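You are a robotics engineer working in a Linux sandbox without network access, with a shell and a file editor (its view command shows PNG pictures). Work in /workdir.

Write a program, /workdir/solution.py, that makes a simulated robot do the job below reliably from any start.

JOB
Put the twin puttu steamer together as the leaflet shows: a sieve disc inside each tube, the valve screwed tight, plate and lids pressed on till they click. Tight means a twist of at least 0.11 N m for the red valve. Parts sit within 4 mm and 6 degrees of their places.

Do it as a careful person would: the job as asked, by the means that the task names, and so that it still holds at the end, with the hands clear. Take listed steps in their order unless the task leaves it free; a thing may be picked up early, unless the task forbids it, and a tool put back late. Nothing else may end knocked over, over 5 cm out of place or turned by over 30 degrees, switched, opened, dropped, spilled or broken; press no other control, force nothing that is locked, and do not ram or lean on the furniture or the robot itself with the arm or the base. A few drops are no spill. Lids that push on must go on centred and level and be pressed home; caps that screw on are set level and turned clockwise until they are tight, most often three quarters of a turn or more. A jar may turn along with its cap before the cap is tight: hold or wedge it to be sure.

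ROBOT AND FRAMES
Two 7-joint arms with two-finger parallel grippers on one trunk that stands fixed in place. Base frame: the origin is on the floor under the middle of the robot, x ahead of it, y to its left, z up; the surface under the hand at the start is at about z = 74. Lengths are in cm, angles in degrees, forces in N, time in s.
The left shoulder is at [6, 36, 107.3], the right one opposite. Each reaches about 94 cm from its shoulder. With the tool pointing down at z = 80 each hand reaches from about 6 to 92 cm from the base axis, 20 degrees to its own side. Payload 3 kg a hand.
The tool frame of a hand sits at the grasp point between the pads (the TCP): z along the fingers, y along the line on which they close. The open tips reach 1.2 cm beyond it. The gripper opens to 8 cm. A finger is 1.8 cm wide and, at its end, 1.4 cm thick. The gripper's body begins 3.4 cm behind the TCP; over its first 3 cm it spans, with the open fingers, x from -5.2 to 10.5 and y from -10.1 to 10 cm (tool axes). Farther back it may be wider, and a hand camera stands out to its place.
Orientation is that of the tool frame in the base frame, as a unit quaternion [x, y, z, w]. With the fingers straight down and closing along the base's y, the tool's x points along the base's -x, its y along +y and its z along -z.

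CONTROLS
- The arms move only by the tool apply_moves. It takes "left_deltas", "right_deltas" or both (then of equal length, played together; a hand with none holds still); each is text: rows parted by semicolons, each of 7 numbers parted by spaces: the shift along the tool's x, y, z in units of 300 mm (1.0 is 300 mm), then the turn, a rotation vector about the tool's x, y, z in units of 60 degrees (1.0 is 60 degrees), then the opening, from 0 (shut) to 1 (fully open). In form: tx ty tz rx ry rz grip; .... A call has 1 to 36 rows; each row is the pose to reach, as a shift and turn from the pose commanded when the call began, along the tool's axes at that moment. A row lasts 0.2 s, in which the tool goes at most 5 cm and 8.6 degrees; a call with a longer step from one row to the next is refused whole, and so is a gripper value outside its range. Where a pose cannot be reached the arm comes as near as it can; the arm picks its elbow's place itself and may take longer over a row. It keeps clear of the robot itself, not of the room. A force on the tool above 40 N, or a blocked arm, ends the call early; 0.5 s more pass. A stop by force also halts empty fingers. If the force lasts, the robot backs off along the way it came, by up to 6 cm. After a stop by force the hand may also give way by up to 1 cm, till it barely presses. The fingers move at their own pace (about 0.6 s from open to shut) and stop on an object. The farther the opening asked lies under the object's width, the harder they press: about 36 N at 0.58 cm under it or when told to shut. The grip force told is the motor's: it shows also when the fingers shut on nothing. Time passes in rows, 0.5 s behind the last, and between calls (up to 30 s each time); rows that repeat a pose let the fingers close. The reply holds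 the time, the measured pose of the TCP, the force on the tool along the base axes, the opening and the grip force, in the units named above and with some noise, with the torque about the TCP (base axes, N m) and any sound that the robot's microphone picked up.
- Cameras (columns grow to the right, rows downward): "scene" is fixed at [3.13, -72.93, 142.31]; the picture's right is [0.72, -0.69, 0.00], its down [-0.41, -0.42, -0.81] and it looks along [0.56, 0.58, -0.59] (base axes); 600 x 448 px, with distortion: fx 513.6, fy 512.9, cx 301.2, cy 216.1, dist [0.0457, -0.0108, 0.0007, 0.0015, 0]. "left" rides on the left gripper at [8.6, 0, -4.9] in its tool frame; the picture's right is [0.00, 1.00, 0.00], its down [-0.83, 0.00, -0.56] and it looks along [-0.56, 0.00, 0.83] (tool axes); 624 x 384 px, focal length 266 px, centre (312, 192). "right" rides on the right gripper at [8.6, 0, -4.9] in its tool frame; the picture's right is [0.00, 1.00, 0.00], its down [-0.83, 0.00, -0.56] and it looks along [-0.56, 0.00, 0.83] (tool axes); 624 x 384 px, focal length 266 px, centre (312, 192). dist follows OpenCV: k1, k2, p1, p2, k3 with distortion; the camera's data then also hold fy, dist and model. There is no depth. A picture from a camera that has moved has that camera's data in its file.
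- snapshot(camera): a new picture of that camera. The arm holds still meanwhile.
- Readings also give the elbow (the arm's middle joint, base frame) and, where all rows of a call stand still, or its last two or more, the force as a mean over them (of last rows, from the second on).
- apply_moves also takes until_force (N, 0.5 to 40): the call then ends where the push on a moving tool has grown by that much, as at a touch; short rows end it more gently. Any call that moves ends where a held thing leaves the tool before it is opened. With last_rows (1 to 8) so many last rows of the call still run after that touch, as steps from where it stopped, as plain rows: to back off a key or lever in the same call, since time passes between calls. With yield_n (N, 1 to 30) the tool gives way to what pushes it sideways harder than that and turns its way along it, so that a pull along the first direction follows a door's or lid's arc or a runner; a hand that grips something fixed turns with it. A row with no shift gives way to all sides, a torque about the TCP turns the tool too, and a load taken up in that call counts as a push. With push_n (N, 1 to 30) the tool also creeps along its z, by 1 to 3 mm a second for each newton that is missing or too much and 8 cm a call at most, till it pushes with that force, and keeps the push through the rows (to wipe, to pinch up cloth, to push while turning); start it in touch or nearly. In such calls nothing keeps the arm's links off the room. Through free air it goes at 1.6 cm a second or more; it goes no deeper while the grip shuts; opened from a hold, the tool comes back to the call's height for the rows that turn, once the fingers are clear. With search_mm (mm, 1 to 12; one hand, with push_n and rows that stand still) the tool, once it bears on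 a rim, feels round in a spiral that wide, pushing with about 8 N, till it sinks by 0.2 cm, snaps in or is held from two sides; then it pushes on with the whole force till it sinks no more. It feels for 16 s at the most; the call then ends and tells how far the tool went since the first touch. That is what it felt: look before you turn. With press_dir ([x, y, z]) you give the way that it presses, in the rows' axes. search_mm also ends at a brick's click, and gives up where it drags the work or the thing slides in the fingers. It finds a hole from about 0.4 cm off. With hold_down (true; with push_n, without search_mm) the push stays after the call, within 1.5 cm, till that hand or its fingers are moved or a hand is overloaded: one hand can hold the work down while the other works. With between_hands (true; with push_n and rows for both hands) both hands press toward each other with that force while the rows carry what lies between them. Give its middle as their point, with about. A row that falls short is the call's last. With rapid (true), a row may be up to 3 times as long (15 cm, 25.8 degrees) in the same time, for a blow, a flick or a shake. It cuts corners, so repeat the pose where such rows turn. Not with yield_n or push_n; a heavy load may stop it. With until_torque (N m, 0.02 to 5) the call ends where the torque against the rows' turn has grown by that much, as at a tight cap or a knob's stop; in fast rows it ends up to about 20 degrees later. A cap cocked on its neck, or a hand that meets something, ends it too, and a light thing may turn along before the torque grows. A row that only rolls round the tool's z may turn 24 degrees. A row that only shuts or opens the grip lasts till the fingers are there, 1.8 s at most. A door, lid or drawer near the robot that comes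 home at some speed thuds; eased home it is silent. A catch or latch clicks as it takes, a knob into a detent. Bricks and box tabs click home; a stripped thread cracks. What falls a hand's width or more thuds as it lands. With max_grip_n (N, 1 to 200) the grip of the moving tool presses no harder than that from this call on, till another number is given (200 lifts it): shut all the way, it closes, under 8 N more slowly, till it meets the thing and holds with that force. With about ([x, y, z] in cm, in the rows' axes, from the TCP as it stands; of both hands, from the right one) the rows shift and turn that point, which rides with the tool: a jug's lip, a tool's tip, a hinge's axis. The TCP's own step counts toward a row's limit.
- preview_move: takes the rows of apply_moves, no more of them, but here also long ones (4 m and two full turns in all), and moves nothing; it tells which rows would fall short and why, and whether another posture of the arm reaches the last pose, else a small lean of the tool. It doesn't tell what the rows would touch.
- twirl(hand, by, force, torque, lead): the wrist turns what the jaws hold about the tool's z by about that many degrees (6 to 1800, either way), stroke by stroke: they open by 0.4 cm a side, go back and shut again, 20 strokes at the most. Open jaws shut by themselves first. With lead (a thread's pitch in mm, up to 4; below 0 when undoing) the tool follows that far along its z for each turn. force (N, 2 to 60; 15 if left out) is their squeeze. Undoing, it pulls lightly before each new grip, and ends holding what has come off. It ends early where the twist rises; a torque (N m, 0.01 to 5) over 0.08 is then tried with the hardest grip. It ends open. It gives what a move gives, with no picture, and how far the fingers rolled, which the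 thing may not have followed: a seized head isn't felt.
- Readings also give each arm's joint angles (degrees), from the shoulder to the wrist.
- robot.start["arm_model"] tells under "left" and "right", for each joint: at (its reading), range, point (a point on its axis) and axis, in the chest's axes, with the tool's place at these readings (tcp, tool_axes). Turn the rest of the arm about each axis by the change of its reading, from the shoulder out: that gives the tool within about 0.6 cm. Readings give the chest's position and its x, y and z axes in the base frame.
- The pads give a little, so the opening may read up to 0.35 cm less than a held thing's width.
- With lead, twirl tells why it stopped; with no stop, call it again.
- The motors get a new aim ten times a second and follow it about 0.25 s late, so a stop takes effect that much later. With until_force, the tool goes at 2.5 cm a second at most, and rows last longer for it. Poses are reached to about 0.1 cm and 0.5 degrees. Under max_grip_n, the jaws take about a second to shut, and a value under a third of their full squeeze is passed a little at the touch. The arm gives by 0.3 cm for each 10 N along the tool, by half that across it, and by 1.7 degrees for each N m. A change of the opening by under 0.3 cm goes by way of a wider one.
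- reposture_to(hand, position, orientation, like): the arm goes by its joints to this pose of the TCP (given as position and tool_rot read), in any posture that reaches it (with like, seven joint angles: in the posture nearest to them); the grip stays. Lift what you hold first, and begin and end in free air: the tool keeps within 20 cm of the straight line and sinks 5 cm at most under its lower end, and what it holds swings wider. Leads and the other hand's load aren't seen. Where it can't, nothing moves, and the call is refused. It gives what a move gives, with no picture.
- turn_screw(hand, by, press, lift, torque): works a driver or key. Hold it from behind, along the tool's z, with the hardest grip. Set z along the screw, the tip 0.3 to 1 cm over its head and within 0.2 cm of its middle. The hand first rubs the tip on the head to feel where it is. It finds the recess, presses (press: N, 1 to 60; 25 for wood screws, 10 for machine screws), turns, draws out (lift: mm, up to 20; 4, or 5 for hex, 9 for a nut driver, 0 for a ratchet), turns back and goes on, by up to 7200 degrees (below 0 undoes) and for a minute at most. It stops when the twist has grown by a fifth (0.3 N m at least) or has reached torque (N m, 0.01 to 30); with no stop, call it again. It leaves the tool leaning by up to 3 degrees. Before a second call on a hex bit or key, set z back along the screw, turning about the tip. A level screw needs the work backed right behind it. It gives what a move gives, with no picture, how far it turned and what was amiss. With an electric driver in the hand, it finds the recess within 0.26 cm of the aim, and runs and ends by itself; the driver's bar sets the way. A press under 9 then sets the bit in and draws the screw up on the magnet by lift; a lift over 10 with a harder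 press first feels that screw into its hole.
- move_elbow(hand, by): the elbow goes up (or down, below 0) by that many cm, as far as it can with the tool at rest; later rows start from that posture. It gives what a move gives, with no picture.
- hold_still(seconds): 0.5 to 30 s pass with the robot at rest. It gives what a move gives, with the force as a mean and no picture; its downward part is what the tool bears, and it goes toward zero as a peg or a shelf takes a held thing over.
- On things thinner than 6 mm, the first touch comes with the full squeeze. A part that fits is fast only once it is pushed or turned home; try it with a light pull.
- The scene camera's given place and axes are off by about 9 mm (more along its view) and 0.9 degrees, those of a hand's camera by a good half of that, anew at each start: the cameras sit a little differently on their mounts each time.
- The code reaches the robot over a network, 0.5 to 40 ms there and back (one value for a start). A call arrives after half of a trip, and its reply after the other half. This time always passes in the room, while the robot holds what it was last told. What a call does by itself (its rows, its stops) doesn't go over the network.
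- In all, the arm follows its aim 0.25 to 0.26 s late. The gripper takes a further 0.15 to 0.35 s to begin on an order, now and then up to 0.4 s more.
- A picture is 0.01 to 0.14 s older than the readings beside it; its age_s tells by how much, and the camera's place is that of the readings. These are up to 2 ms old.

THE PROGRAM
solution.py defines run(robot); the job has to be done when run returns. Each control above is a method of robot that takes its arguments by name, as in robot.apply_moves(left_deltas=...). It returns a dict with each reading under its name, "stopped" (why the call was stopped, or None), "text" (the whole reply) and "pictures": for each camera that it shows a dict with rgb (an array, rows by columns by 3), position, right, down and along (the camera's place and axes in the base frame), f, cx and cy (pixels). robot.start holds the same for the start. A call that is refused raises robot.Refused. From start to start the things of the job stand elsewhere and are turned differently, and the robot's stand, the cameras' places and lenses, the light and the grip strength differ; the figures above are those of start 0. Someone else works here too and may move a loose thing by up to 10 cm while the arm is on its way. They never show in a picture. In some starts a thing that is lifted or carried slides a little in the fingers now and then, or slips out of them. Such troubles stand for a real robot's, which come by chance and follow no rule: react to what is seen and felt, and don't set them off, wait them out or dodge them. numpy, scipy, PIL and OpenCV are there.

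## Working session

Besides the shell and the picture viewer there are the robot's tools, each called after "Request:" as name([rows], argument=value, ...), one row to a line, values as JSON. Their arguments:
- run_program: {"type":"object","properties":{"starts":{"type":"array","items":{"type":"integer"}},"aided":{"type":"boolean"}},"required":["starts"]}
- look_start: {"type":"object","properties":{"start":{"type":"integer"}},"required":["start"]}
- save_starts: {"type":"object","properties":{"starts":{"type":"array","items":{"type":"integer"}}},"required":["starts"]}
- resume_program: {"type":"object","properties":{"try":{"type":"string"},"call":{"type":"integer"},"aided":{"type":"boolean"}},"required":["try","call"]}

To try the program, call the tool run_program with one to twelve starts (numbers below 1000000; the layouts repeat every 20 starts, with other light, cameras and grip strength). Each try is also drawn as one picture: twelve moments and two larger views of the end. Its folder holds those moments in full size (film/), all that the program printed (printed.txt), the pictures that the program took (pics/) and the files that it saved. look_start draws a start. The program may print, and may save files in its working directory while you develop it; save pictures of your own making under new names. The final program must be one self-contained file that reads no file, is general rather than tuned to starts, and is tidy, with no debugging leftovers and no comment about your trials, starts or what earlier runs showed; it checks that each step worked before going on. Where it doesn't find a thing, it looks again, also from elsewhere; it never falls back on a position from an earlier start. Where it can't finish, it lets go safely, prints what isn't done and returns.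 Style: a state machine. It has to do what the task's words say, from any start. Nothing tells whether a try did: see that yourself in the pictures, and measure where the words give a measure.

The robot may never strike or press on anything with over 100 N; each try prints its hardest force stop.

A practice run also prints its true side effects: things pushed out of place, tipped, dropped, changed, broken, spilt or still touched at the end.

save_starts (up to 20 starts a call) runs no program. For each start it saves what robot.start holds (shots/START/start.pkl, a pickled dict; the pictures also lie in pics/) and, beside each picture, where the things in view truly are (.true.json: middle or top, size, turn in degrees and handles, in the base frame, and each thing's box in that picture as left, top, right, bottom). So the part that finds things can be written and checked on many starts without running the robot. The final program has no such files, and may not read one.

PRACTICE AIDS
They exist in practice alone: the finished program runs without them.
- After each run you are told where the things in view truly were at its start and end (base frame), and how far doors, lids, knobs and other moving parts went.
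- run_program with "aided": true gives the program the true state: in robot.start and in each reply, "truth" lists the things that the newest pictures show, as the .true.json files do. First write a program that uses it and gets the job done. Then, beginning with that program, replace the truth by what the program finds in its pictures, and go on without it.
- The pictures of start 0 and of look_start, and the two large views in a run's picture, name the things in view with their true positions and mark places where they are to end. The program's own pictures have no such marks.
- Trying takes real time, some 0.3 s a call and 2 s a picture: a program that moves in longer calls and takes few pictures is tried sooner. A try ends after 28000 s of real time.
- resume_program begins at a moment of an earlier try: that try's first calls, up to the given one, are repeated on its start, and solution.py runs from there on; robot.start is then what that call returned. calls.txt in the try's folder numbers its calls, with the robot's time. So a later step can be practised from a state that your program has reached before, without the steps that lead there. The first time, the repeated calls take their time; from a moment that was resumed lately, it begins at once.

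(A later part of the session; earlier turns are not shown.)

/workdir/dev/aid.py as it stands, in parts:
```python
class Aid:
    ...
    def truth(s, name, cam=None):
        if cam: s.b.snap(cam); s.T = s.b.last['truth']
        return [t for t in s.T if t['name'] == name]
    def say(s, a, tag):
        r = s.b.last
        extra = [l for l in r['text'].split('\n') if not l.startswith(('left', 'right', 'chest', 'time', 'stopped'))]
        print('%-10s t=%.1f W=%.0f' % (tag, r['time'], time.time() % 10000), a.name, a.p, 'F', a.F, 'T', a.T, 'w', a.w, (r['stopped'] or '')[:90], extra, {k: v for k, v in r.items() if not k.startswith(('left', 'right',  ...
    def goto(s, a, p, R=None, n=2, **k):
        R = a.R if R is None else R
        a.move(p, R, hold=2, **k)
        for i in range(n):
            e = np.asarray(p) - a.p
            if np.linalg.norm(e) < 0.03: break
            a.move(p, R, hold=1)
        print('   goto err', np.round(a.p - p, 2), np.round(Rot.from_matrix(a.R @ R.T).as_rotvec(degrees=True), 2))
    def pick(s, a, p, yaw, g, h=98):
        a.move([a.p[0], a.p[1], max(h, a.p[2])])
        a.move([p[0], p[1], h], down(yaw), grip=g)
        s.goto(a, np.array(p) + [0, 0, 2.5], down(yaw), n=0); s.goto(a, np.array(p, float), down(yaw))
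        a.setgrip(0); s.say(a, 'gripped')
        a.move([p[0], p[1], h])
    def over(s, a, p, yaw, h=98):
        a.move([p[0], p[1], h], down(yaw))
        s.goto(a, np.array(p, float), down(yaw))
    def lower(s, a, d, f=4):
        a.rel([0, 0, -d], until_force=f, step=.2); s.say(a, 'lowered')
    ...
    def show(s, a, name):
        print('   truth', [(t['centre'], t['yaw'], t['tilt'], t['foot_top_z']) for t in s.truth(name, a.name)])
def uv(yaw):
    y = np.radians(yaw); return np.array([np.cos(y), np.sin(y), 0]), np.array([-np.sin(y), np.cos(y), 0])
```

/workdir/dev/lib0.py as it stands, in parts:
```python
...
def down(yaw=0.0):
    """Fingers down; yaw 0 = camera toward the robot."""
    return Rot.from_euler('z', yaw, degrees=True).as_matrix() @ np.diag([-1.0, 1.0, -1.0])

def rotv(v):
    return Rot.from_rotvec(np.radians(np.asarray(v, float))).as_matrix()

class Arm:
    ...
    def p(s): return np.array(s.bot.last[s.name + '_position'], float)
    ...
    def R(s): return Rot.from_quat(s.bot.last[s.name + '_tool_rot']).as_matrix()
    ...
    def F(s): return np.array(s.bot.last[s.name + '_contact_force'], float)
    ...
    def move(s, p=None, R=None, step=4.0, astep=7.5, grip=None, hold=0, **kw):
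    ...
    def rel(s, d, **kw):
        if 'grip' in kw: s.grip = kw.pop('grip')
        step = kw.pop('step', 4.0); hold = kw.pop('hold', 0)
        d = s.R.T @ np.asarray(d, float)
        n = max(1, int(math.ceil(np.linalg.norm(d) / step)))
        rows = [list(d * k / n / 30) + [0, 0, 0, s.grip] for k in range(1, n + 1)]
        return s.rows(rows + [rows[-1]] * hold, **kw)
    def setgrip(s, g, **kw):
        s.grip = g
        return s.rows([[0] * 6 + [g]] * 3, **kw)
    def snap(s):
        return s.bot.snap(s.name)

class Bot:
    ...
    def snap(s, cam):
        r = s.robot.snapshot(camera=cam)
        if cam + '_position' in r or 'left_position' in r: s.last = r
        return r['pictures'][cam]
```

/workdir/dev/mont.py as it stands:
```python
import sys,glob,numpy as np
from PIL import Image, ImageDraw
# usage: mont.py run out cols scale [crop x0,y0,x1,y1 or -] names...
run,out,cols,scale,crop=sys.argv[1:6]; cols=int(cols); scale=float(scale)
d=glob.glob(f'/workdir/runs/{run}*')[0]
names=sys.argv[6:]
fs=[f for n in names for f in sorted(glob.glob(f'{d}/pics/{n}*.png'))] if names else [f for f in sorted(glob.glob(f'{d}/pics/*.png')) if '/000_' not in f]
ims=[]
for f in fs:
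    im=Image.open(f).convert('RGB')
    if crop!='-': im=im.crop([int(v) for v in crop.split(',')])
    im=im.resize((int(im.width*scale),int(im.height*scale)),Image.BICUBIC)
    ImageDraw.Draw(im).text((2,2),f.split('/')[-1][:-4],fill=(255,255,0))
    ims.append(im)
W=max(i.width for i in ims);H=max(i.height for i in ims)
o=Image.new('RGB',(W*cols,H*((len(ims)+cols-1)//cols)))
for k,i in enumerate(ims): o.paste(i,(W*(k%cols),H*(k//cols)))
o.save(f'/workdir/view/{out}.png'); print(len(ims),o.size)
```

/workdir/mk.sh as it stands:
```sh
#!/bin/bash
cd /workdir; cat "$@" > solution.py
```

Request:
resume_program(try="006_start0", call=73, aided=true)

```text
start 0: the program ran to its end; ended at 206 s after 40 calls; force stops 0; side effects: pt valve is still touched; picture: runs/008_start0/film.png
truly, at the start (base frame, cm): puttu pot middle [57.9, -3.6, 78.7], turned 176.0 degrees; orange gasket middle [69.8, -27.9, 74.8], turned -90.0 degrees; sieve disc middle [71.7, 38.9, 75.8], turned -94.0 degrees; puttu tube middle [50.4, -22.9, 80.7], turned -106.0 degrees; sieve disc middle [57.6, 38.2, 75.8], turned 147.0 degrees; puttu tube middle [67.6, -48.1, 80.7], turned -107.0 degrees; socket plate middle [61.4, 20.7, 75.8], turned -63.0 degrees; red valve middle [39.7, 10.1, 75.3], turned 168.0 degrees; tube lid middle [49.6, -35.8, 75.5], turned 179.0 degrees; tube lid middle [52.7, -51.5, 75.5], turned 128.0 degrees; leaflet middle [87.0, -6.3, 87.3], turned -90.0 degrees
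truly, at the end (base frame, cm): puttu pot middle [60.5, -4.7, 78.7], turned 148.0 degrees; orange gasket middle [60.4, -4.8, 83.0], turned -117.0 degrees; sieve disc middle [71.7, 38.9, 75.8], turned -94.0 degrees; puttu tube middle [50.4, -22.9, 80.7], turned -106.0 degrees; sieve disc middle [57.6, 38.2, 75.8], turned 147.0 degrees; puttu tube middle [67.4, -49.0, 80.7], turned -107.0 degrees; socket plate middle [60.5, -4.8, 84.4], turned -32.0 degrees; red valve middle [57.4, -9.7, 85.4], turned 134.0 degrees; tube lid middle [49.6, -35.8, 75.5], turned 179.0 degrees; tube lid middle [52.7, -51.5, 75.5], turned 128.0 degrees; leaflet middle [87.0, -6.3, 87.3], turned -90.0 degrees
 yaw -114.1 [57.22 -9.54 86.12] F [-0.7 -0.6 -1. ] T [-0.06  0.03  0.05] 2.37 [([57.2, -9.6, 85.5], 179.0)] [([58.2, -3.8, 78.8], 170.0)] None  W6460 t183.9
step yaw -118.7 [57.22 -9.5  86.11] F [-0.4 -0.1  0.7] T [0.06 0.04 0.05] 2.37 [([57.2, -9.5, 85.5], 174.0)] [([58.2, -3.8, 78.8], 170.0)] None  W6464 t185.4
step yaw -123.9 [57.19 -9.52 86.11] F [-1.9 -0.2  0.3] T [-0.02  0.02  0.06] 2.37 [([57.2, -9.6, 85.5], 169.0)] [([58.3, -3.9, 78.8], 169.0)] None  W6469 t186.9
step yaw -128.9 [57.29 -9.39 86.09] F [0.5 0.7 0. ] T [ 0.   -0.02  0.04] 2.37 [([57.3, -9.4, 85.5], 164.0)] [([58.8, -3.8, 78.7], 164.0)] None  W6472 t188.4
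push 20    t=190.6 W=6479 left [57.34 -9.54 86.07] F [-5.2  7.1 19.1] T [0.26 0.21 0.09] w 2.37  ['heard: pop'] {'heard': 'pop'}
push yaw -128.8 [57.34 -9.54 86.07] F [-5.2  7.1 19.1] T [0.26 0.21 0.09] 2.37 [([57.3, -9.6, 85.4], 164.0)] [([58.8, -3.9, 78.8], 165.0)] pop  W6479 t190.6
step yaw -132.1 [57.39 -9.55 86.06] F [-4.2  5.  18.8] T [0.16 0.25 0.08] 2.37 [([57.4, -9.6, 85.4], 161.0)] [([59.0, -4.0, 78.8], 163.0)] None  W6484 t192.1
step yaw -134.9 [57.39 -9.57 86.06] F [-0.8  4.3 18.8] T [0.19 0.33 0.1 ] 2.37 [([57.4, -9.6, 85.4], 158.0)] [([59.0, -4.0, 78.8], 163.0)] None  W6489 t193.6
step yaw -137.8 [57.39 -9.58 86.06] F [-1.3  3.7 18.7] T [0.25 0.24 0.16] 2.37 [([57.4, -9.6, 85.4], 155.0)] [([59.0, -4.0, 78.7], 163.0)] None  W6495 t195.1
step yaw -140.7 [57.39 -9.59 86.06] F [-0.2  2.8 18.2] T [0.26 0.27 0.11] 2.37 [([57.4, -9.6, 85.4], 152.0)] [([59.0, -4.0, 78.7], 163.0)] None  W6500 t196.7
step yaw -143.7 [57.38 -9.62 86.08] F [-1.5  2.3 18.9] T [0.19 0.3  0.26] 2.37 [([57.4, -9.6, 85.4], 149.0)] [([59.1, -4.0, 78.7], 162.0)] None  W6506 t198.2
step yaw -146.6 [57.37 -9.68 86.08] F [-0.9  1.9 17.9] T [0.15 0.23 0.31] 2.37 [([57.4, -9.7, 85.4], 146.0)] [([59.3, -4.2, 78.7], 159.0)] None  W6512 t199.7
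step yaw -149.3 [57.39 -9.7  86.08] F [-1.8  0.1 18.5] T [0.12 0.19 0.38] 2.37 [([57.4, -9.7, 85.4], 144.0)] [([59.6, -4.3, 78.7], 157.0)] None  W6518 t201.2
step yaw -152.5 [57.38 -9.74 86.06] F [-0.4 -0.1 17.3] T [0.16 0.21 0.3 ] 2.37 [([57.4, -9.7, 85.4], 140.0)] [([59.9, -4.5, 78.7], 154.0)] None  W6525 t202.8
step yaw -155.5 [57.37 -9.74 86.05] F [-1.   0.1 18.6] T [0.01 0.17 0.31] 2.37 [([57.4, -9.8, 85.4], 137.0)] [([60.2, -4.6, 78.7], 151.0)] None  W6529 t204.3
step yaw -158.4 [57.42 -9.74 86.05] F [-3.1  1.4 18.9] T [0.05 0.09 0.35] 2.37 [([57.4, -9.7, 85.4], 134.0)] [([60.5, -4.7, 78.7], 148.0)] None  W6535 t205.8
```

```bash
cd /workdir; head -12 runs/008*/printed.txt
```

```text
start yaw 176.0 [57.28 -9.5  86.19] F [ 0.2 -0.4 -0.4] T [-0.02  0.   -0.01] 3.82 [([57.3, -9.5, 85.6], 154.0)] [([58.1, -3.7, 78.7], 171.0)] None  W6365 t140.5
back yaw 40.9 [57.31 -9.47 86.22] F [ 0.9 -0.2  0.2] T [ 0.    0.01 -0.01] 4.4 [([57.3, -9.5, 85.6], 154.0)] [([58.1, -3.7, 78.7], 171.0)] None  W6369 t143.5
grip yaw 40.9 [57.3  -9.49 86.23] F [ 0.5 -1.1  0. ] T [-0.01  0.03  0.01] 2.39 [([57.3, -9.5, 85.6], 154.0)] [([58.1, -3.7, 78.7], 171.0)] None  W6372 t145.0
fast yaw 161.1 [57.34 -9.49 86.13] F [-1.8 -2.3  0.6] T [-0.02  0.03 -0.03] 2.39 [([57.4, -9.5, 85.5], -86.0)] [([58.2, -3.7, 78.7], 172.0)] None  W6382 t148.6
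regrip yaw -19.0 [57.33 -9.51 86.15] F [ 0.1 -0.4  1.2] T [-0.05  0.01 -0.01] 2.37 [([57.4, -9.5, 85.5], -86.0)] [([58.2, -3.8, 78.7], 172.0)] None  W6391 t154.1
step yaw -24.0 [57.24 -9.47 86.16] F [-1.4 -1.7 -0.7] T [0.01 0.02 0.02] 2.37 [([57.3, -9.5, 85.5], -91.0)] [([58.1, -3.8, 78.7], 171.0)] None  W6395 t155.7
step yaw -29.0 [57.25 -9.47 86.15] F [-0.6 -0.1  0.3] T [ 0.01 -0.03  0.03] 2.37 [([57.3, -9.5, 85.5], -96.0)] [([58.1, -3.8, 78.7], 171.0)] None  W6398 t157.2
step yaw -34.1 [57.32 -9.54 86.13] F [-0.1  0.5  1.7] T [ 0.01  0.04 -0.01] 2.37 [([57.3, -9.6, 85.5], -101.0)] [([58.1, -3.8, 78.7], 172.0)] None  W6403 t158.7
step yaw -38.9 [57.32 -9.54 86.13] F [-0.5  0.1  2.8] T [-0.03  0.02  0.03] 2.37 [([57.3, -9.6, 85.5], -106.0)] [([58.1, -3.8, 78.7], 172.0)] None  W6406 t160.2
step yaw -43.9 [57.32 -9.54 86.13] F [-0.5  0.5  2.6] T [-0.01  0.02  0.  ] 2.37 [([57.3, -9.6, 85.5], -111.0)] [([58.1, -3.8, 78.7], 172.0)] None  W6410 t161.8
step yaw -49.0 [57.33 -9.54 86.13] F [-1.4 -1.9  2.6] T [0.01 0.02 0.  ] 2.37 [([57.3, -9.6, 85.5], -116.0)] [([58.1, -3.8, 78.7], 172.0)] None  W6413 t163.3
step yaw -54.3 [57.33 -9.53 86.12] F [-2.2 -0.3  3.3] T [-0.01 -0.04  0.  ] 2.37 [([57.3, -9.6, 85.5], -122.0)] [([58.1, -3.8, 78.7], 172.0)] None  W6416 t164.8
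```

```bash
cd /workdir; cat >> dev/aid.py <<'EOF'
def st(s, a, tag, *names):
    T = s.b.last['truth']
    g = lambda n: [(t['centre'], t['yaw'], t['tilt']) for t in T if t['name'] == n]
    x = a.R[:, 0]
    print(tag, 'yaw %.1f' % np.degrees(np.arctan2(-x[1], -x[0])), a.p, 'F', a.F, 'T', a.T, a.w, *[g(n) for n in names], s.b.last.get('heard'), (s.b.last['stopped'] or '')[:60], 'W%.0f t%.1f' % (time.time() % 10000, s.b.last['time']))
def roll(a, deg, step, hold=0, dz=0, **k):
    n = int(np.ceil(abs(deg) / step))
    rows = [[0, 0, dz * i / n / 30, 0, 0, deg * i / n / 60, a.grip] for i in range(1, n + 1)]
    a.rows(rows + rows[-1:] * hold, **k)
EOF
cat > dev/e8.py <<'EOF'
def run(robot):
    s = Aid(robot); L, R = s.L, s.R
    S = lambda t: st(s, L, t, 'socket plate', 'orange gasket', 'puttu pot')
    L.grip = .55
    L.snap(); S('start')
    L.setgrip(0); S('grip')
    z0 = L.p[2]
    def pull():
        L.rel([0, 0, z0 - L.p[2] + L.F[2] * 0.03], hold=1, step=.3); S(' relaxed')
        L.rel([0, 0, .5], hold=3, step=.25); S(' PULL')
        L.rel([0, 0, -.5], hold=1, step=.25); S(' back')
    pull()
    for f in (8, 14, 20):
        L.rows([[0] * 6 + [0]] * 6, push_n=f); S('push %d' % f)
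    pull()
    L.rows([[0] * 6 + [0]] * 10, push_n=30); S('push 30')
    pull()
EOF
./mk.sh dev/lib0.py dev/aid.py dev/e8.py
```

```text
(no output)
```

Request:
resume_program(try="006_start0", call=73, aided=true)

```text
start 0: the program ran to its end; ended at 161 s after 15 calls; force stops 0; side effects: pt valve is still touched; picture: runs/009_start0/film.png
truly, at the start (base frame, cm): puttu pot middle [57.9, -3.6, 78.7], turned 176.0 degrees; orange gasket middle [69.8, -27.9, 74.8], turned -90.0 degrees; sieve disc middle [71.7, 38.9, 75.8], turned -94.0 degrees; puttu tube middle [50.4, -22.9, 80.7], turned -106.0 degrees; sieve disc middle [57.6, 38.2, 75.8], turned 147.0 degrees; puttu tube middle [67.6, -48.1, 80.7], turned -107.0 degrees; socket plate middle [61.4, 20.7, 75.8], turned -63.0 degrees; red valve middle [39.7, 10.1, 75.3], turned 168.0 degrees; tube lid middle [49.6, -35.8, 75.5], turned 179.0 degrees; tube lid middle [52.7, -51.5, 75.5], turned 128.0 degrees; leaflet middle [87.0, -6.3, 87.3], turned -90.0 degrees
truly, at the end (base frame, cm): puttu pot middle [58.2, -3.7, 78.7], turned 171.0 degrees; orange gasket middle [58.2, -3.7, 83.0], turned -93.0 degrees; sieve disc middle [71.7, 38.9, 75.8], turned -94.0 degrees; puttu tube middle [50.4, -22.9, 80.7], turned -106.0 degrees; sieve disc middle [57.6, 38.2, 75.8], turned 147.0 degrees; puttu tube middle [67.4, -49.0, 80.7], turned -107.0 degrees; socket plate middle [58.2, -3.7, 84.4], turned -8.0 degrees; red valve middle [57.4, -9.4, 85.5], turned 154.0 degrees; tube lid middle [49.6, -35.8, 75.5], turned 179.0 degrees; tube lid middle [52.7, -51.5, 75.5], turned 128.0 degrees; leaflet middle [87.0, -6.3, 87.3], turned -90.0 degrees
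 [([58.1, -3.7, 84.4], -8.0, 0)] [([58.1, -3.7, 83.0], -93.0, 0)] [([58.1, -3.7, 78.7], 171.0, 0)] None  W6652 t142.8
 PULL yaw 176.0 [57.33 -9.46 86.42] F [-0.2 -0.8 -7.9] T [-0.4   0.02 -0.02] 2.38 [([58.2, -3.7, 84.6], -8.0, 1)] [([58.2, -3.8, 83.2], -93.0, 1)] [([58.2, -3.8, 78.9], 171.0, 1)] None  W6655 t144.3
 back yaw 176.0 [57.35 -9.38 86.17] F [-0.8 -2.3 -2.3] T [-0.04  0.01  0.03] 2.38 [([58.2, -3.7, 84.4], -8.0, 0)] [([58.2, -3.7, 83.1], -93.0, 0)] [([58.2, -3.7, 78.8], 171.0, 0)] None  W6657 t145.5
push 8 yaw 176.0 [57.36 -9.39 86.17] F [-1.8  1.4  7.7] T [ 0.04  0.05 -0.01] 2.38 [([58.2, -3.7, 84.4], -8.0, 0)] [([58.2, -3.7, 83.0], -93.0, 0)] [([58.2, -3.7, 78.7], 171.0, 0)] None  W6660 t147.2
push 14 yaw 176.1 [57.37 -9.41 86.13] F [-1.4  1.6 11. ] T [0.07 0.11 0.02] 2.38 [([58.2, -3.7, 84.4], -8.0, 0)] [([58.2, -3.7, 83.0], -93.0, 0)] [([58.2, -3.7, 78.7], 171.0, 0)] pop  W6663 t148.9
push 20 yaw 176.1 [57.39 -9.43 86.13] F [-3.9  3.8 20.6] T [0.11 0.21 0.  ] 2.38 [([58.3, -3.7, 84.4], -8.0, 0)] [([58.2, -3.7, 83.0], -93.0, 0)] [([58.2, -3.7, 78.8], 171.0, 0)] None  W6670 t150.7
 relaxed yaw 176.0 [57.4  -9.43 86.14] F [-1.9  0.1  8.1] T [0.07 0.11 0.04] 2.38 [([58.3, -3.7, 84.4], -8.0, 0)] [([58.2, -3.7, 83.0], -93.0, 0)] [([58.2, -3.7, 78.7], 171.0, 0)] None  W6673 t152.0
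 PULL yaw 176.0 [57.34 -9.36 86.14] F [ 0.6 -1.   0.2] T [ 0.01 -0.01 -0.05] 2.38 [([58.2, -3.6, 84.4], -8.0, 0)] [([58.2, -3.7, 83.0], -93.0, 0)] [([58.2, -3.7, 78.7], 171.0, 0)] None  W6676 t153.5
 back yaw 176.0 [57.34 -9.36 86.14] F [0.1 0.  7. ] T [ 0.01  0.03 -0.01] 2.38 [([58.2, -3.6, 84.4], -8.0, 0)] [([58.2, -3.7, 83.0], -93.0, 0)] [([58.2, -3.7, 78.7], 171.0, 0)] None  W6679 t154.6
push 30 yaw 176.0 [57.37 -9.42 86.13] F [-4.1  5.9 30.1] T [0.2  0.18 0.05] 2.38 [([58.2, -3.7, 84.4], -8.0, 0)] [([58.2, -3.7, 83.1], -93.0, 0)] [([58.2, -3.7, 78.8], 172.0, 0)] None  W6690 t157.2
 relaxed yaw 176.0 [57.37 -9.4  86.13] F [ 1.5 -0.8 10.6] T [0.07 0.05 0.03] 2.38 [([58.2, -3.7, 84.4], -8.0, 0)] [([58.2, -3.7, 83.0], -93.0, 0)] [([58.2, -3.7, 78.7], 172.0, 0)] None  W6696 t158.7
 PULL yaw 176.0 [57.35 -9.39 86.14] F [ 0.9 -1.1  3.6] T [-0.01  0.01 -0.05] 2.38 [([58.2, -3.7, 84.4], -8.0, 0)] [([58.2, -3.7, 83.0], -93.0, 0)] [([58.2, -3.7, 78.7], 171.0, 0)] None  W6700 t160.2
 back yaw 176.0 [57.35 -9.4  86.13] F [-1.   1.4 12.5] T [ 0.05  0.   -0.01] 2.38 [([58.2, -3.7, 84.4], -8.0, 0)] [([58.2, -3.7, 83.0], -93.0, 0)] [([58.2, -3.7, 78.7], 171.0, 0)] None  W6703 t161.3
```

```bash
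cd /workdir; head -4 runs/009*/printed.txt
```

```text
start yaw 176.0 [57.28 -9.5  86.19] F [ 0.2 -0.4 -0.4] T [-0.02  0.   -0.01] 3.82 [([58.1, -3.7, 84.4], -8.0, 0)] [([58.1, -3.8, 83.0], -93.0, 0)] [([58.1, -3.7, 78.7], 171.0, 0)] None  W6647 t140.5
grip yaw 176.0 [57.28 -9.49 86.19] F [0.2 0.  0.1] T [ 0.    0.01 -0.01] 2.38 [([58.1, -3.7, 84.4], -8.0, 0)] [([58.1, -3.7, 83.0], -93.0, 0)] [([58.1, -3.7, 78.7], 171.0, 0)] None  W6650 t141.9
 relaxed yaw 176.0 [57.28 -9.49 86.19] F [-0.1 -0.5  0.5] T [-0.02 -0.01  0.01] 2.38 [([58.1, -3.7, 84.4], -8.0, 0)] [([58.1, -3.7, 83.0], -93.0, 0)] [([58.1, -3.7, 78.7], 171.0, 0)] None  W6652 t142.8
 PULL yaw 176.0 [57.33 -9.46 86.42] F [-0.2 -0.8 -7.9] T [-0.4   0.02 -0.02] 2.38 [([58.2, -3.7, 84.6], -8.0, 1)] [([58.2, -3.8, 83.2], -93.0, 1)] [([58.2, -3.8, 78.9], 171.0, 1)] None  W6655 t144.3
```

```bash
cd /workdir; cat > dev/e8.py <<'EOF'
def run(robot):
    s = Aid(robot); L, R = s.L, s.R
    S = lambda t: st(s, L, t, 'red valve', 'socket plate', 'orange gasket', 'puttu pot')
    L.grip = .55
    L.snap(); S('start')
    L.setgrip(0); S('grip')
    z0 = L.p[2]
    def pull():
        L.rel([0, 0, L.F[2] * 0.035 + .7], hold=3, step=.25); S(' PULL')
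        L.rel([0, 0, -1], until_force=10, step=.25); S(' back')
    L.rows([[0] * 6 + [0]] * 6, push_n=15); S('push')
    pull()
    L.rows([[0] * 6 + [0]] * 8, push_n=25); S('push')
    pull()
EOF
./mk.sh dev/lib0.py dev/aid.py dev/e8.py
```

```text
(no output)
```

Request:
resume_program(try="006_start0", call=73, aided=true)

```text
start 0: the program ran to its end; ended at 153 s after 8 calls; force stops 0; side effects: pt valve is still touched; picture: runs/010_start0/film.png
truly, at the start (base frame, cm): puttu pot middle [57.9, -3.6, 78.7], turned 176.0 degrees; orange gasket middle [69.8, -27.9, 74.8], turned -90.0 degrees; sieve disc middle [71.7, 38.9, 75.8], turned -94.0 degrees; puttu tube middle [50.4, -22.9, 80.7], turned -106.0 degrees; sieve disc middle [57.6, 38.2, 75.8], turned 147.0 degrees; puttu tube middle [67.6, -48.1, 80.7], turned -107.0 degrees; socket plate middle [61.4, 20.7, 75.8], turned -63.0 degrees; red valve middle [39.7, 10.1, 75.3], turned 168.0 degrees; tube lid middle [49.6, -35.8, 75.5], turned 179.0 degrees; tube lid middle [52.7, -51.5, 75.5], turned 128.0 degrees; leaflet middle [87.0, -6.3, 87.3], turned -90.0 degrees
truly, at the end (base frame, cm): puttu pot middle [58.1, -3.8, 78.7], turned 172.0 degrees; orange gasket middle [58.1, -3.8, 83.0], turned -93.0 degrees; sieve disc middle [71.7, 38.9, 75.8], turned -94.0 degrees; puttu tube middle [50.4, -22.9, 80.7], turned -106.0 degrees; sieve disc middle [57.6, 38.2, 75.8], turned 147.0 degrees; puttu tube middle [67.4, -49.0, 80.7], turned -107.0 degrees; socket plate middle [58.2, -3.8, 84.5], turned -7.0 degrees; red valve middle [57.5, -9.5, 85.7], turned 154.0 degrees; tube lid middle [49.6, -35.8, 75.5], turned 179.0 degrees; tube lid middle [52.7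, -51.5, 75.5], turned 128.0 degrees; leaflet middle [87.0, -6.3, 87.3], turned -90.0 degrees
start yaw 176.0 [57.28 -9.5  86.19] F [ 0.2 -0.4 -0.4] T [-0.02  0.   -0.01] 3.82 [([57.3, -9.5, 85.6], 154.0, 0)] [([58.1, -3.7, 84.4], -8.0, 0)] [([58.1, -3.8, 83.0], -93.0, 0)] [([58.1, -3.7, 78.7], 171.0, 0)] None  W6775 t140.5
grip yaw 176.0 [57.28 -9.49 86.19] F [0.2 0.  0.1] T [ 0.    0.01 -0.01] 2.38 [([57.3, -9.5, 85.6], 154.0, 0)] [([58.1, -3.7, 84.4], -8.0, 0)] [([58.1, -3.7, 83.0], -93.0, 0)] [([58.1, -3.7, 78.7], 171.0, 0)] None  W6778 t141.9
push yaw 176.0 [57.3  -9.53 86.15] F [-3.2  3.2 14.8] T [0.1  0.13 0.01] 2.38 [([57.3, -9.5, 85.5], 154.0, 0)] [([58.1, -3.8, 84.4], -8.0, 0)] [([58.1, -3.8, 83.1], -93.0, 0)] [([58.1, -3.8, 78.8], 171.0, 0)] pop  W6782 t143.6
 PULL yaw 176.0 [57.23 -9.47 86.37] F [-0.1 -1.1 -2.3] T [-0.07  0.01  0.  ] 2.38 [([57.3, -9.5, 85.8], 154.0, 0)] [([58.1, -3.7, 84.6], -8.0, 0)] [([58.1, -3.8, 83.0], -93.0, 0)] [([58.1, -3.8, 78.7], 171.0, 0)] None  W6786 t145.7
 back yaw 176.0 [57.3  -9.51 86.28] F [-0.5  0.2  2.4] T [ 0.05 -0.02  0.01] 2.38 [([57.3, -9.5, 85.7], 154.0, 0)] [([58.2, -3.8, 84.5], -8.0, 0)] [([58.1, -3.8, 83.0], -93.0, 0)] [([58.1, -3.8, 78.7], 171.0, 0)] None stopped in row 4 (left hand): the force on the tool changed  W6790 t147.2
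push yaw 176.0 [57.35 -9.59 86.15] F [-4.4  5.8 26.5] T [0.35 0.17 0.01] 2.38 [([57.4, -9.6, 85.6], 154.0, 1)] [([58.2, -3.8, 84.5], -8.0, 1)] [([58.1, -3.8, 83.1], -93.0, 0)] [([58.1, -3.8, 78.8], 172.0, 0)] None  W6795 t149.4
 PULL yaw 176.0 [57.4  -9.48 86.32] F [ 0.3  0.8 -2. ] T [-0.08 -0.01  0.  ] 2.38 [([57.4, -9.5, 85.8], 154.0, 0)] [([58.2, -3.7, 84.6], -7.0, 0)] [([58.1, -3.8, 83.0], -93.0, 0)] [([58.1, -3.8, 78.7], 172.0, 0)] None  W6802 t151.9
 back yaw 176.0 [57.42 -9.54 86.27] F [ 0.7 -0.9  0.7] T [-0.07 -0.03  0.02] 2.38 [([57.5, -9.5, 85.7], 154.0, 0)] [([58.2, -3.8, 84.5], -7.0, 0)] [([58.1, -3.8, 83.0], -93.0, 0)] [([58.1, -3.8, 78.7], 172.0, 0)] None stopped in row 4 (left hand): the force on the tool changed  W6806 t153.4
```

```bash
cd /workdir; cat > dev/e9.py <<'EOF'
def run(robot):
    s = Aid(robot); L, R = s.L, s.R
    S = lambda t: st(s, L, t, 'red valve', 'puttu pot')
    L.grip = .55
    L.snap(); S('start')
    roll(L, -225, 22, 1); S('back')
    L.setgrip(0)
    roll(L, 240, 20, 1, dz=.067); S('fast')
    L.setgrip(.55); roll(L, -240, 22, 1); S('back')
    d = uv(171)[0]; H = np.array([58.1, -3.7, 80.0]) + d * 11.2
    Rh = rotv([0, 0, -9]) @ rotv([0, -45, 0]) @ down(0)
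    pre = H - Rh[:, 2] * 8
    R.move([38, -20, 100], Rh, grip=.9); s.say(R, 'via'); print(R.q)
    dd = R.R.T @ (pre - R.p)
    r = robot.preview_move(right_deltas=' '.join(map(str, list(dd / 30) + [0, 0, 0, .9]))); print(r)
    s.goto(R, pre, Rh); s.say(R, 'pre'); print(R.q); R.snap()
    s.goto(R, H, Rh); s.say(R, 'at'); print(R.q); R.snap()
    R.setgrip(0, max_grip_n=15); s.say(R, 'hold'); s.b.snap('scene'); L.snap(); S('held')
    L.setgrip(0); S('grip')
    roll(L, 200, 6, 3, dz=.05, until_torque=.1); S('torque')
    for i in range(22):
        roll(L, 2.5, 2.5, 4); S('step')
        if s.b.last.get('heard') or L.T[2] > .9: break
    L.setgrip(.55); S('open')
    s.say(R, 'holder')
    R.setgrip(.9, max_grip_n=200); R.move(pre); R.move([38, -20, 100]); R.move([45, -35, 105], down(0))
    L.move(L.p + [0, 0, 10]); L.snap(); S('end')
EOF
./mk.sh dev/lib0.py dev/aid.py dev/e9.py
```

```text
(no output)
```

Request:
resume_program(try="006_start0", call=73, aided=true)

```text
start 0: the program crashed; ended at 167 s after 21 calls; force stops 0; side effects: pt pot is still touched; pt valve is still touched; picture: runs/011_start0/film.png
truly, at the start (base frame, cm): puttu pot middle [57.9, -3.6, 78.7], turned 176.0 degrees; orange gasket middle [69.8, -27.9, 74.8], turned -90.0 degrees; sieve disc middle [71.7, 38.9, 75.8], turned -94.0 degrees; puttu tube middle [50.4, -22.9, 80.7], turned -106.0 degrees; sieve disc middle [57.6, 38.2, 75.8], turned 147.0 degrees; puttu tube middle [67.6, -48.1, 80.7], turned -107.0 degrees; socket plate middle [61.4, 20.7, 75.8], turned -63.0 degrees; red valve middle [39.7, 10.1, 75.3], turned 168.0 degrees; tube lid middle [49.6, -35.8, 75.5], turned 179.0 degrees; tube lid middle [52.7, -51.5, 75.5], turned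 128.0 degrees; leaflet middle [87.0, -6.3, 87.3], turned -90.0 degrees
truly, at the end (base frame, cm): puttu pot middle [58.2, -3.7, 78.8], turned 171.0 degrees; orange gasket middle [58.1, -3.7, 83.1], turned -93.0 degrees; sieve disc middle [71.7, 38.9, 75.8], turned -94.0 degrees; puttu tube middle [50.4, -22.9, 80.7], turned -106.0 degrees; sieve disc middle [57.6, 38.2, 75.8], turned 147.0 degrees; puttu tube middle [67.4, -49.0, 80.7], turned -107.0 degrees; socket plate middle [58.2, -3.7, 84.4], turned -8.0 degrees; red valve middle [57.3, -9.4, 85.5], turned -87.0 degrees; tube lid middle [49.6, -35.8, 75.5], turned 179.0 degrees; tube lid middle [52.7, -51.5, 75.5], turned 128.0 degrees; leaflet middle [87.0, -6.3, 87.3], turned -90.0 degrees
re': [67.4, -49.0, 80.7], 'size': [5.5, 5.5, 13.5], 'yaw': -107.0, 'tilt': 0, 'foot_top_z': [74.0, 87.5]}, {'name': 'socket plate', 'centre': [58.2, -3.7, 84.4], 'size': [16.4, 16.4, 3.6], 'yaw': -8.0, 'tilt': 0, 'foot_top_z': [82.6, 86.2]}, {'name': 'red valve', 'centre': [57.4, -9.5, 85.5], 'size': [2.6, 2.6, 2.6], 'yaw': -86.0, 'tilt': 0, 'foot_top_z': [84.2, 86.8]}, {'name': 'tube lid', 'centre': [49.6, -35.8, 75.5], 'size': [6.0, 6.0, 3.1], 'yaw': 179.0, 'tilt': 0, 'foot_top_z': [74.0, 77.1]}, {'name': 'tube lid', 'centre': [52.7, -51.5, 75.5], 'size': [6.0, 6.0, 3.1], 'yaw': 128.0, 'tilt': 0, 'foot_top_z': [74.0, 77.1]}, {'name': 'leaflet', 'centre': [87.0, -6.3, 87.3], 'size': [42.0, 19.3, 26.5], 'yaw': -90.0, 'tilt': 0, 'foot_top_z': [74.0, 100.5]}], 'pictures': {}}
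   goto err [ 0.07 -0.06  0.  ] [-0.23  0.07 -0.04]
pre        t=159.6 W=6958 right [41.52 -1.12 85.66] F [-0.4 -0.4  0.2] T [0.04 0.   0.01] w 7.22  [] {}
[-54.5, -44.3, 107.9, 146.8, -35.2, 2.1, 109.3]
   goto err [0.02 0.04 0.1 ] [-0.14  0.11  0.38]
at         t=162.8 W=6962 right [47.06 -1.91 80.1 ] F [-0.6 -0.4 -0.6] T [-0.02  0.02  0.  ] w 7.22  [] {}
[-69.5, -55.8, 119.4, 140.5, -17.3, -7.6, 96.1]
hold       t=165.6 W=6968 right [47.13 -1.99 80.1 ] F [ 2.2 -1.5  0.1] T [-0.08 -0.03 -0.04] w 4.79  [] {}
held yaw 40.9 [57.3  -9.52 86.15] F [0.4 0.1 0.1] T [ 0.04 -0.01 -0.01] 4.37 [([57.3, -9.4, 85.5], -87.0, 0)] [([58.1, -3.7, 78.7], 171.0, 0)] None  W6970 t165.6
grip yaw 40.9 [57.27 -9.47 86.15] F [-2.   2.9  0.7] T [-0.04  0.03  0.04] 2.56 [([57.3, -9.4, 85.5], -87.0, 0)] [([58.2, -3.7, 78.8], 171.0, 0)] None  W6977 t167.2
Traceback (most recent call last):
  File "solution.py", line 131, in run
    roll(L, 200, 6, 3, dz=.05, until_torque=.1); S('torque')
    ~~~~^^^^^^^^^^^^^^^^^^^^^^^^^^^^^^^^^^^^^^^
  File "solution.py", line 111, in roll
    a.rows(rows + rows[-1:] * hold, **k)
    ~~~~~~^^^^^^^^^^^^^^^^^^^^^^^^^^^^^^
  File "solution.py", line 29, in rows
    r = s.bot.robot.apply_moves(**{s.name + '_deltas': txt}, **kw)
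Refused: the rows must be a list of 1 to 36 entries
```

```bash
cd /workdir; head -26 runs/011*/printed.txt | cut -c1-700; python3 dev/mont.py 011 m 3 1.0 -
```

```text
start yaw 176.0 [57.28 -9.5  86.19] F [ 0.2 -0.4 -0.4] T [-0.02  0.   -0.01] 3.82 [([57.3, -9.5, 85.6], 154.0, 0)] [([58.1, -3.7, 78.7], 171.0, 0)] None  W6929 t140.5
back yaw 40.9 [57.28 -9.5  86.22] F [ 0.9 -0.2  0.2] T [ 0.    0.01 -0.01] 4.4 [([57.3, -9.5, 85.6], 154.0, 0)] [([58.1, -3.7, 78.7], 171.0, 0)] None  W6932 t143.5
fast yaw 160.9 [57.35 -9.51 86.13] F [-1.7 -2.3  0.6] T [0.   0.06 0.02] 2.39 [([57.4, -9.5, 85.5], -86.0, 0)] [([58.2, -3.8, 78.7], 172.0, 0)] None  W6944 t148.1
back yaw 41.1 [57.33 -9.52 86.18] F [-0.5  0.2  0.7] T [ 0.   -0.02  0.02] 4.37 [([57.4, -9.5, 85.5], -86.0, 0)] [([58.2, -3.7, 78.7], 172.0, 0)] None  W6950 t152.6
via        t=155.1 W=6952 right [ 38.19 -20.24  99.84] F [ 0.3 -0.8 -0.3] T [0.02 0.04 0.02] w 7.22  [] {}
[15.3, -38.9, 12.2, 173.8, -71.0, 18.3, 100.3]
{'stopped': None, 'text': 'every row is in reach', 'every row is in reach': '', 'truth': [{'name': 'puttu pot', 'centre': [58.2, -3.7, 78.7], 'size': [24.4, 18.0, 9.5], 'yaw': 172.0, 'tilt': 0, 'foot_top_z': [74.0, 83.5]}, {'name': 'orange gasket', 'centre': [58.1, -3.7, 83.0], 'size': [16.4, 16.4, 1.5], 'yaw': -93.0, 'tilt': 0, 'foot_top_z': [82.3, 83.8]}, {'name': 'sieve disc', 'centre': [71.7, 38.9, 75.8], 'size': [4.4, 4.4, 3.6], 'yaw': -94.0, 'tilt': 0, 'foot_top_z': [74.0, 77.6]}, {'name': 'puttu tube', 'centre': [50.4, -22.9, 80.7], 'size': [5.5, 5.5, 13.5], 'yaw': -106.0, 'tilt': 0, 'foot_top_z': [74.0, 87.5]}, {'name': 'sieve disc', 'centre': [57.6, 38.2, 75.8], 'size': [4.4, 4.4, 3
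   goto err [ 0.07 -0.06  0.  ] [-0.23  0.07 -0.04]
pre        t=159.6 W=6958 right [41.52 -1.12 85.66] F [-0.4 -0.4  0.2] T [0.04 0.   0.01] w 7.22  [] {}
[-54.5, -44.3, 107.9, 146.8, -35.2, 2.1, 109.3]
   goto err [0.02 0.04 0.1 ] [-0.14  0.11  0.38]
at         t=162.8 W=6962 right [47.06 -1.91 80.1 ] F [-0.6 -0.4 -0.6] T [-0.02  0.02  0.  ] w 7.22  [] {}
[-69.5, -55.8, 119.4, 140.5, -17.3, -7.6, 96.1]
hold       t=165.6 W=6968 right [47.13 -1.99 80.1 ] F [ 2.2 -1.5  0.1] T [-0.08 -0.03 -0.04] w 4.79  [] {}
held yaw 40.9 [57.3  -9.52 86.15] F [0.4 0.1 0.1] T [ 0.04 -0.01 -0.01] 4.37 [([57.3, -9.4, 85.5], -87.0, 0)] [([58.1, -3.7, 78.7], 171.0, 0)] None  W6970 t165.6
grip yaw 40.9 [57.27 -9.47 86.15] F [-2.   2.9  0.7] T [-0.04  0.03  0.04] 2.56 [([57.3, -9.4, 85.5], -87.0, 0)] [([58.2, -3.7, 78.8], 171.0, 0)] None  W6977 t167.2
Traceback (most recent call last):
  File "solution.py", line 131, in run
    roll(L, 200, 6, 3, dz=.05, until_torque=.1); S('torque')
    ~~~~^^^^^^^^^^^^^^^^^^^^^^^^^^^^^^^^^^^^^^^
  File "solution.py", line 111, in roll
    a.rows(rows + rows[-1:] * hold, **k)
6 (1872, 896)
```

View /workdir/view/m.png

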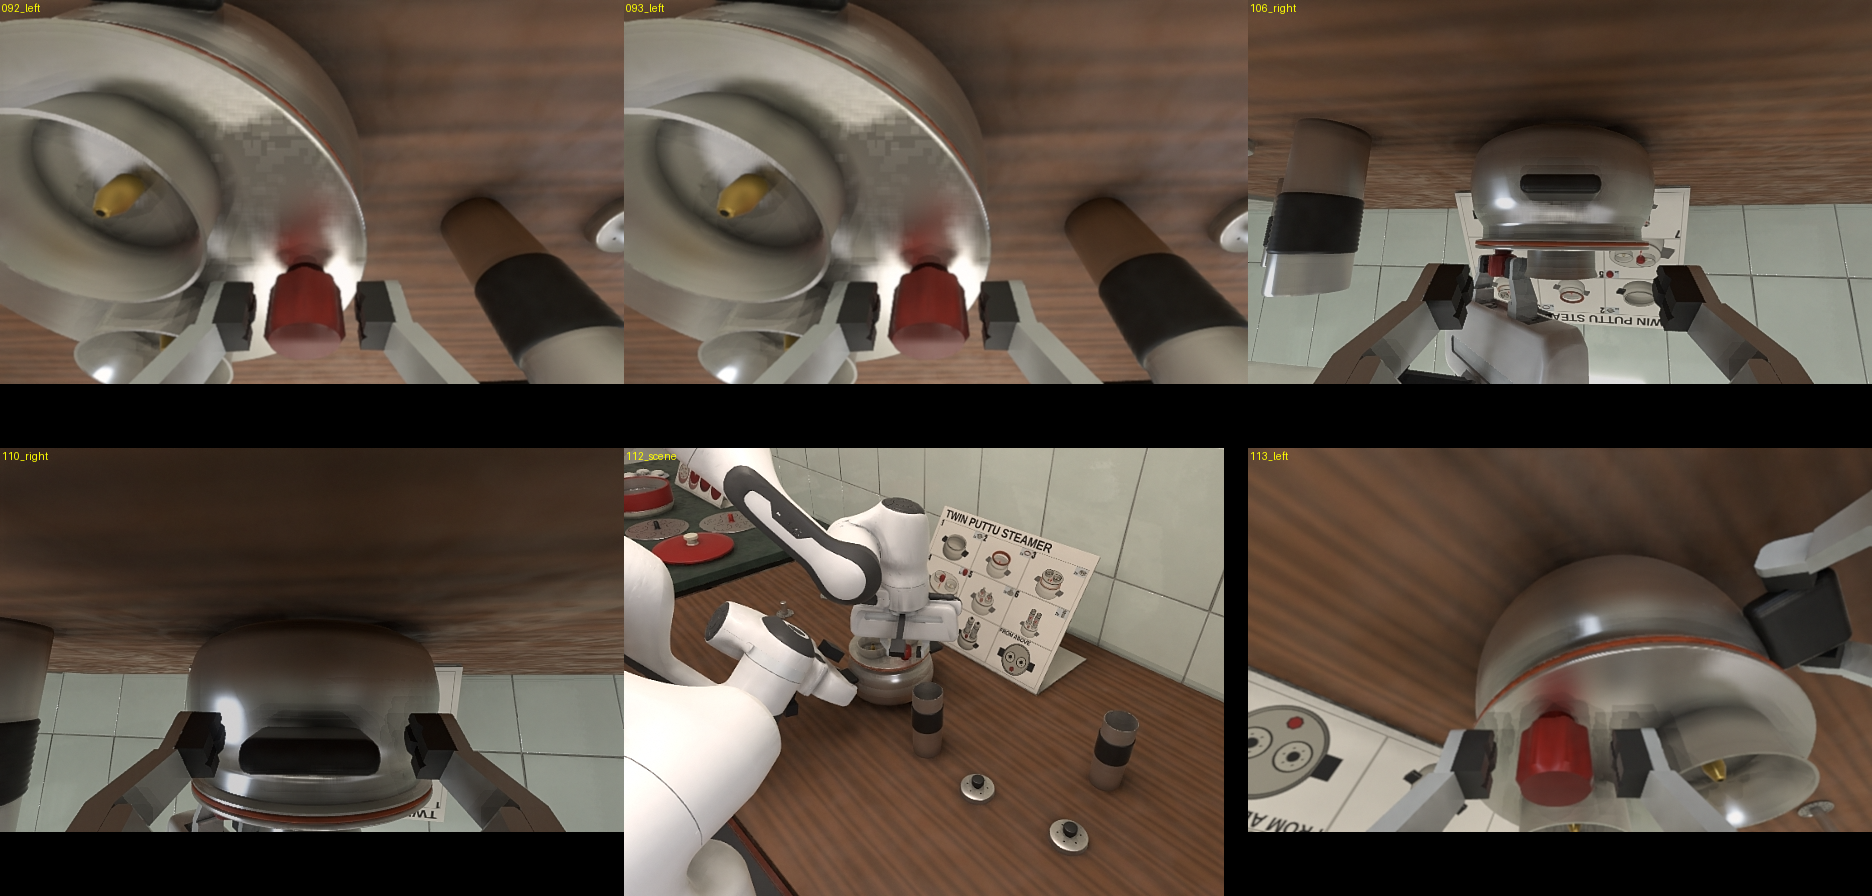

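```bash
cd /workdir; sed -i 's/roll(L, 200, 6, 3, dz=.05, until_torque=.1)/roll(L, 190, 6, 3, dz=.05, until_torque=.1)/; s/L.setgrip(.55)/L.setgrip(.45)/g; s/L.grip = .55/L.grip = .46/; /preview_move/d; s/; s.b.snap(.scene.); L.snap(); S(.held.)/; S("held")/; s/; R.snap()//' dev/e9.py; cat >> dev/e9.py <<'EOF'
    for n, (xy) in enumerate([(57.6, 38.2), (71.7, 38.9)]):
        pl = s.truth('socket plate')[0]; u, v = uv(pl['yaw']); C = np.array(pl['centre']) * [1, 1, 0] + u * 3.85 * (1 - 2 * n)
        s.pick(L, [xy[0], xy[1], 77.3], 0, .5)
        s.over(L, C + [0, 0, 90.3], 0); L.snap()
        s.lower(L, 4, 3); s.show(L, 'sieve disc')
        L.setgrip(.35); L.move(L.p + [0, 0, 10]); s.show(L, 'sieve disc')
    L.move([50, 35, 110])
EOF
./mk.sh dev/lib0.py dev/aid.py dev/e9.py
```

```text
(no output)
```

Request:
resume_program(try="006_start0", call=73, aided=true)

```text
start 0: the program ran to its end; ended at 270 s after 82 calls; force stops 0; side effects: none; picture: runs/012_start0/film.png
truly, at the start (base frame, cm): puttu pot middle [57.9, -3.6, 78.7], turned 176.0 degrees; orange gasket middle [69.8, -27.9, 74.8], turned -90.0 degrees; sieve disc middle [71.7, 38.9, 75.8], turned -94.0 degrees; puttu tube middle [50.4, -22.9, 80.7], turned -106.0 degrees; sieve disc middle [57.6, 38.2, 75.8], turned 147.0 degrees; puttu tube middle [67.6, -48.1, 80.7], turned -107.0 degrees; socket plate middle [61.4, 20.7, 75.8], turned -63.0 degrees; red valve middle [39.7, 10.1, 75.3], turned 168.0 degrees; tube lid middle [49.6, -35.8, 75.5], turned 179.0 degrees; tube lid middle [52.7, -51.5, 75.5], turned 128.0 degrees; leaflet middle [87.0, -6.3, 87.3], turned -90.0 degrees
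truly, at the end (base frame, cm): puttu pot middle [58.2, -3.9, 78.7], turned 171.0 degrees; orange gasket middle [58.2, -3.9, 83.0], turned -94.0 degrees; sieve disc middle [54.5, -3.1, 85.9], turned -94.0 degrees; puttu tube middle [50.4, -22.9, 80.7], turned -106.0 degrees; sieve disc middle [61.9, -4.6, 85.9], turned 147.0 degrees; puttu tube middle [67.4, -49.0, 80.7], turned -107.0 degrees; socket plate middle [58.2, -3.9, 84.4], turned -11.0 degrees; red valve middle [57.0, -9.6, 85.5], turned 155.0 degrees; tube lid middle [49.6, -35.8, 75.5], turned 179.0 degrees; tube lid middle [52.7, -51.5, 75.5], turned 128.0 degrees
0.55] 2.48 [([57.1, -9.6, 85.5], 155.0, 0)] [([58.2, -3.9, 78.8], 170.0, 0)] None  W7260 t200.2
step yaw -104.4 [57.09 -9.49 86.14] F [-3.8 -2.5  0.1] T [0.01 0.02 0.51] 2.5 [([57.1, -9.6, 85.5], 155.0, 0)] [([58.2, -3.9, 78.8], 170.0, 0)] None  W7268 t201.8
step yaw -107.2 [57.15 -9.53 86.17] F [-5.8 -1.3 -0.2] T [ 0.   -0.03  0.44] 2.53 [([57.1, -9.6, 85.5], 155.0, 0)] [([58.3, -3.9, 78.8], 170.0, 0)] None  W7275 t203.3
step yaw -110.0 [57.16 -9.51 86.15] F [-5.6 -0.7  0. ] T [0.06 0.03 0.48] 2.55 [([57.1, -9.6, 85.5], 155.0, 0)] [([58.3, -3.9, 78.8], 170.0, 0)] None  W7283 t204.8
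step yaw -112.3 [57.15 -9.55 86.16] F [-5.3 -1.8  0.2] T [0.   0.02 0.42] 2.57 [([57.1, -9.6, 85.5], 155.0, 0)] [([58.3, -3.9, 78.8], 170.0, 0)] None  W7291 t206.3
open yaw -113.0 [57.08 -9.56 86.  ] F [ 0.1 -0.1  0.7] T [ 0.01 -0.02  0.01] 3.65 [([57.0, -9.6, 85.5], 155.0, 0)] [([58.2, -3.9, 78.7], 170.0, 0)] None  W7303 t209.4
holder     t=209.4 W=7303 right [47.11 -2.03 80.03] F [ 0.3 -0.8  1.2] T [-0.16 -0.1  -0.08] w 4.81  [] {}
end yaw -113.0 [57.12 -9.26 95.96] F [ 0.3  0.7 -0.4] T [-0.03  0.05  0.03] 3.65 [([57.0, -9.5, 85.5], 155.0, 0)] [([58.2, -3.9, 78.7], 170.0, 0)] None  W7316 t218.7
   goto err [ 0.13 -0.27  0.1 ] [0.23 0.11 0.  ]
   goto err [-0.14  0.04  0.01] [0.23 0.11 0.  ]
gripped    t=229.9 W=7329 left [57.46 38.24 77.32] F [-0.5 -0.3 -0.1] T [-0.03 -0.03  0.03] w 1.47  [] {}
   goto err [-0.02 -0.09 -0.06] [-0.34 -0.23  0.  ]
lowered    t=240.4 W=7347 left [61.88 -4.43 88.29] F [ 0.3 -1.   0.1] T [-0.06 -0.01  0.01] w 1.46 stopped in row 11 (left hand): the force on the tool changed by as much as was asked; the  [] {}
   truth [([71.7, 38.9, 75.8], -94.0, 0, [74.0, 77.6]), ([62.0, -4.4, 86.7], 148.0, 1, [84.9, 88.6])]
   truth [([71.7, 38.9, 75.8], -94.0, 0, [74.0, 77.6]), ([61.9, -4.6, 85.9], 147.0, 0, [84.1, 87.7])]
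   goto err [0.08 0.16 0.16] [ 0.34 -0.23 -0.11]
   goto err [ 0.02 -0.08 -0.13] [-0.11  0.11 -0.11]
gripped    t=253.2 W=7362 left [71.72 38.82 77.17] F [-0.4 -0.1  0. ] T [0.01 0.02 0.02] w 1.49  [] {}
   goto err [0.1  0.03 0.06] [0.11 0.11 0.  ]
lowered    t=265.1 W=7383 left [54.6  -3.11 87.29] F [-0.5  0.6  0.3] T [ 0.04  0.05 -0.03] w 1.49 stopped in row 18 (left hand): the force on the tool changed by as much as was asked; the  [] {}
   truth [([54.5, -3.1, 85.9], -94.0, 0, [84.1, 87.7]), ([61.9, -4.6, 85.9], 147.0, 0, [84.1, 87.7])]
   truth [([54.5, -3.1, 85.9], -94.0, 0, [84.1, 87.7]), ([61.9, -4.6, 85.9], 147.0, 0, [84.1, 87.7])]
```

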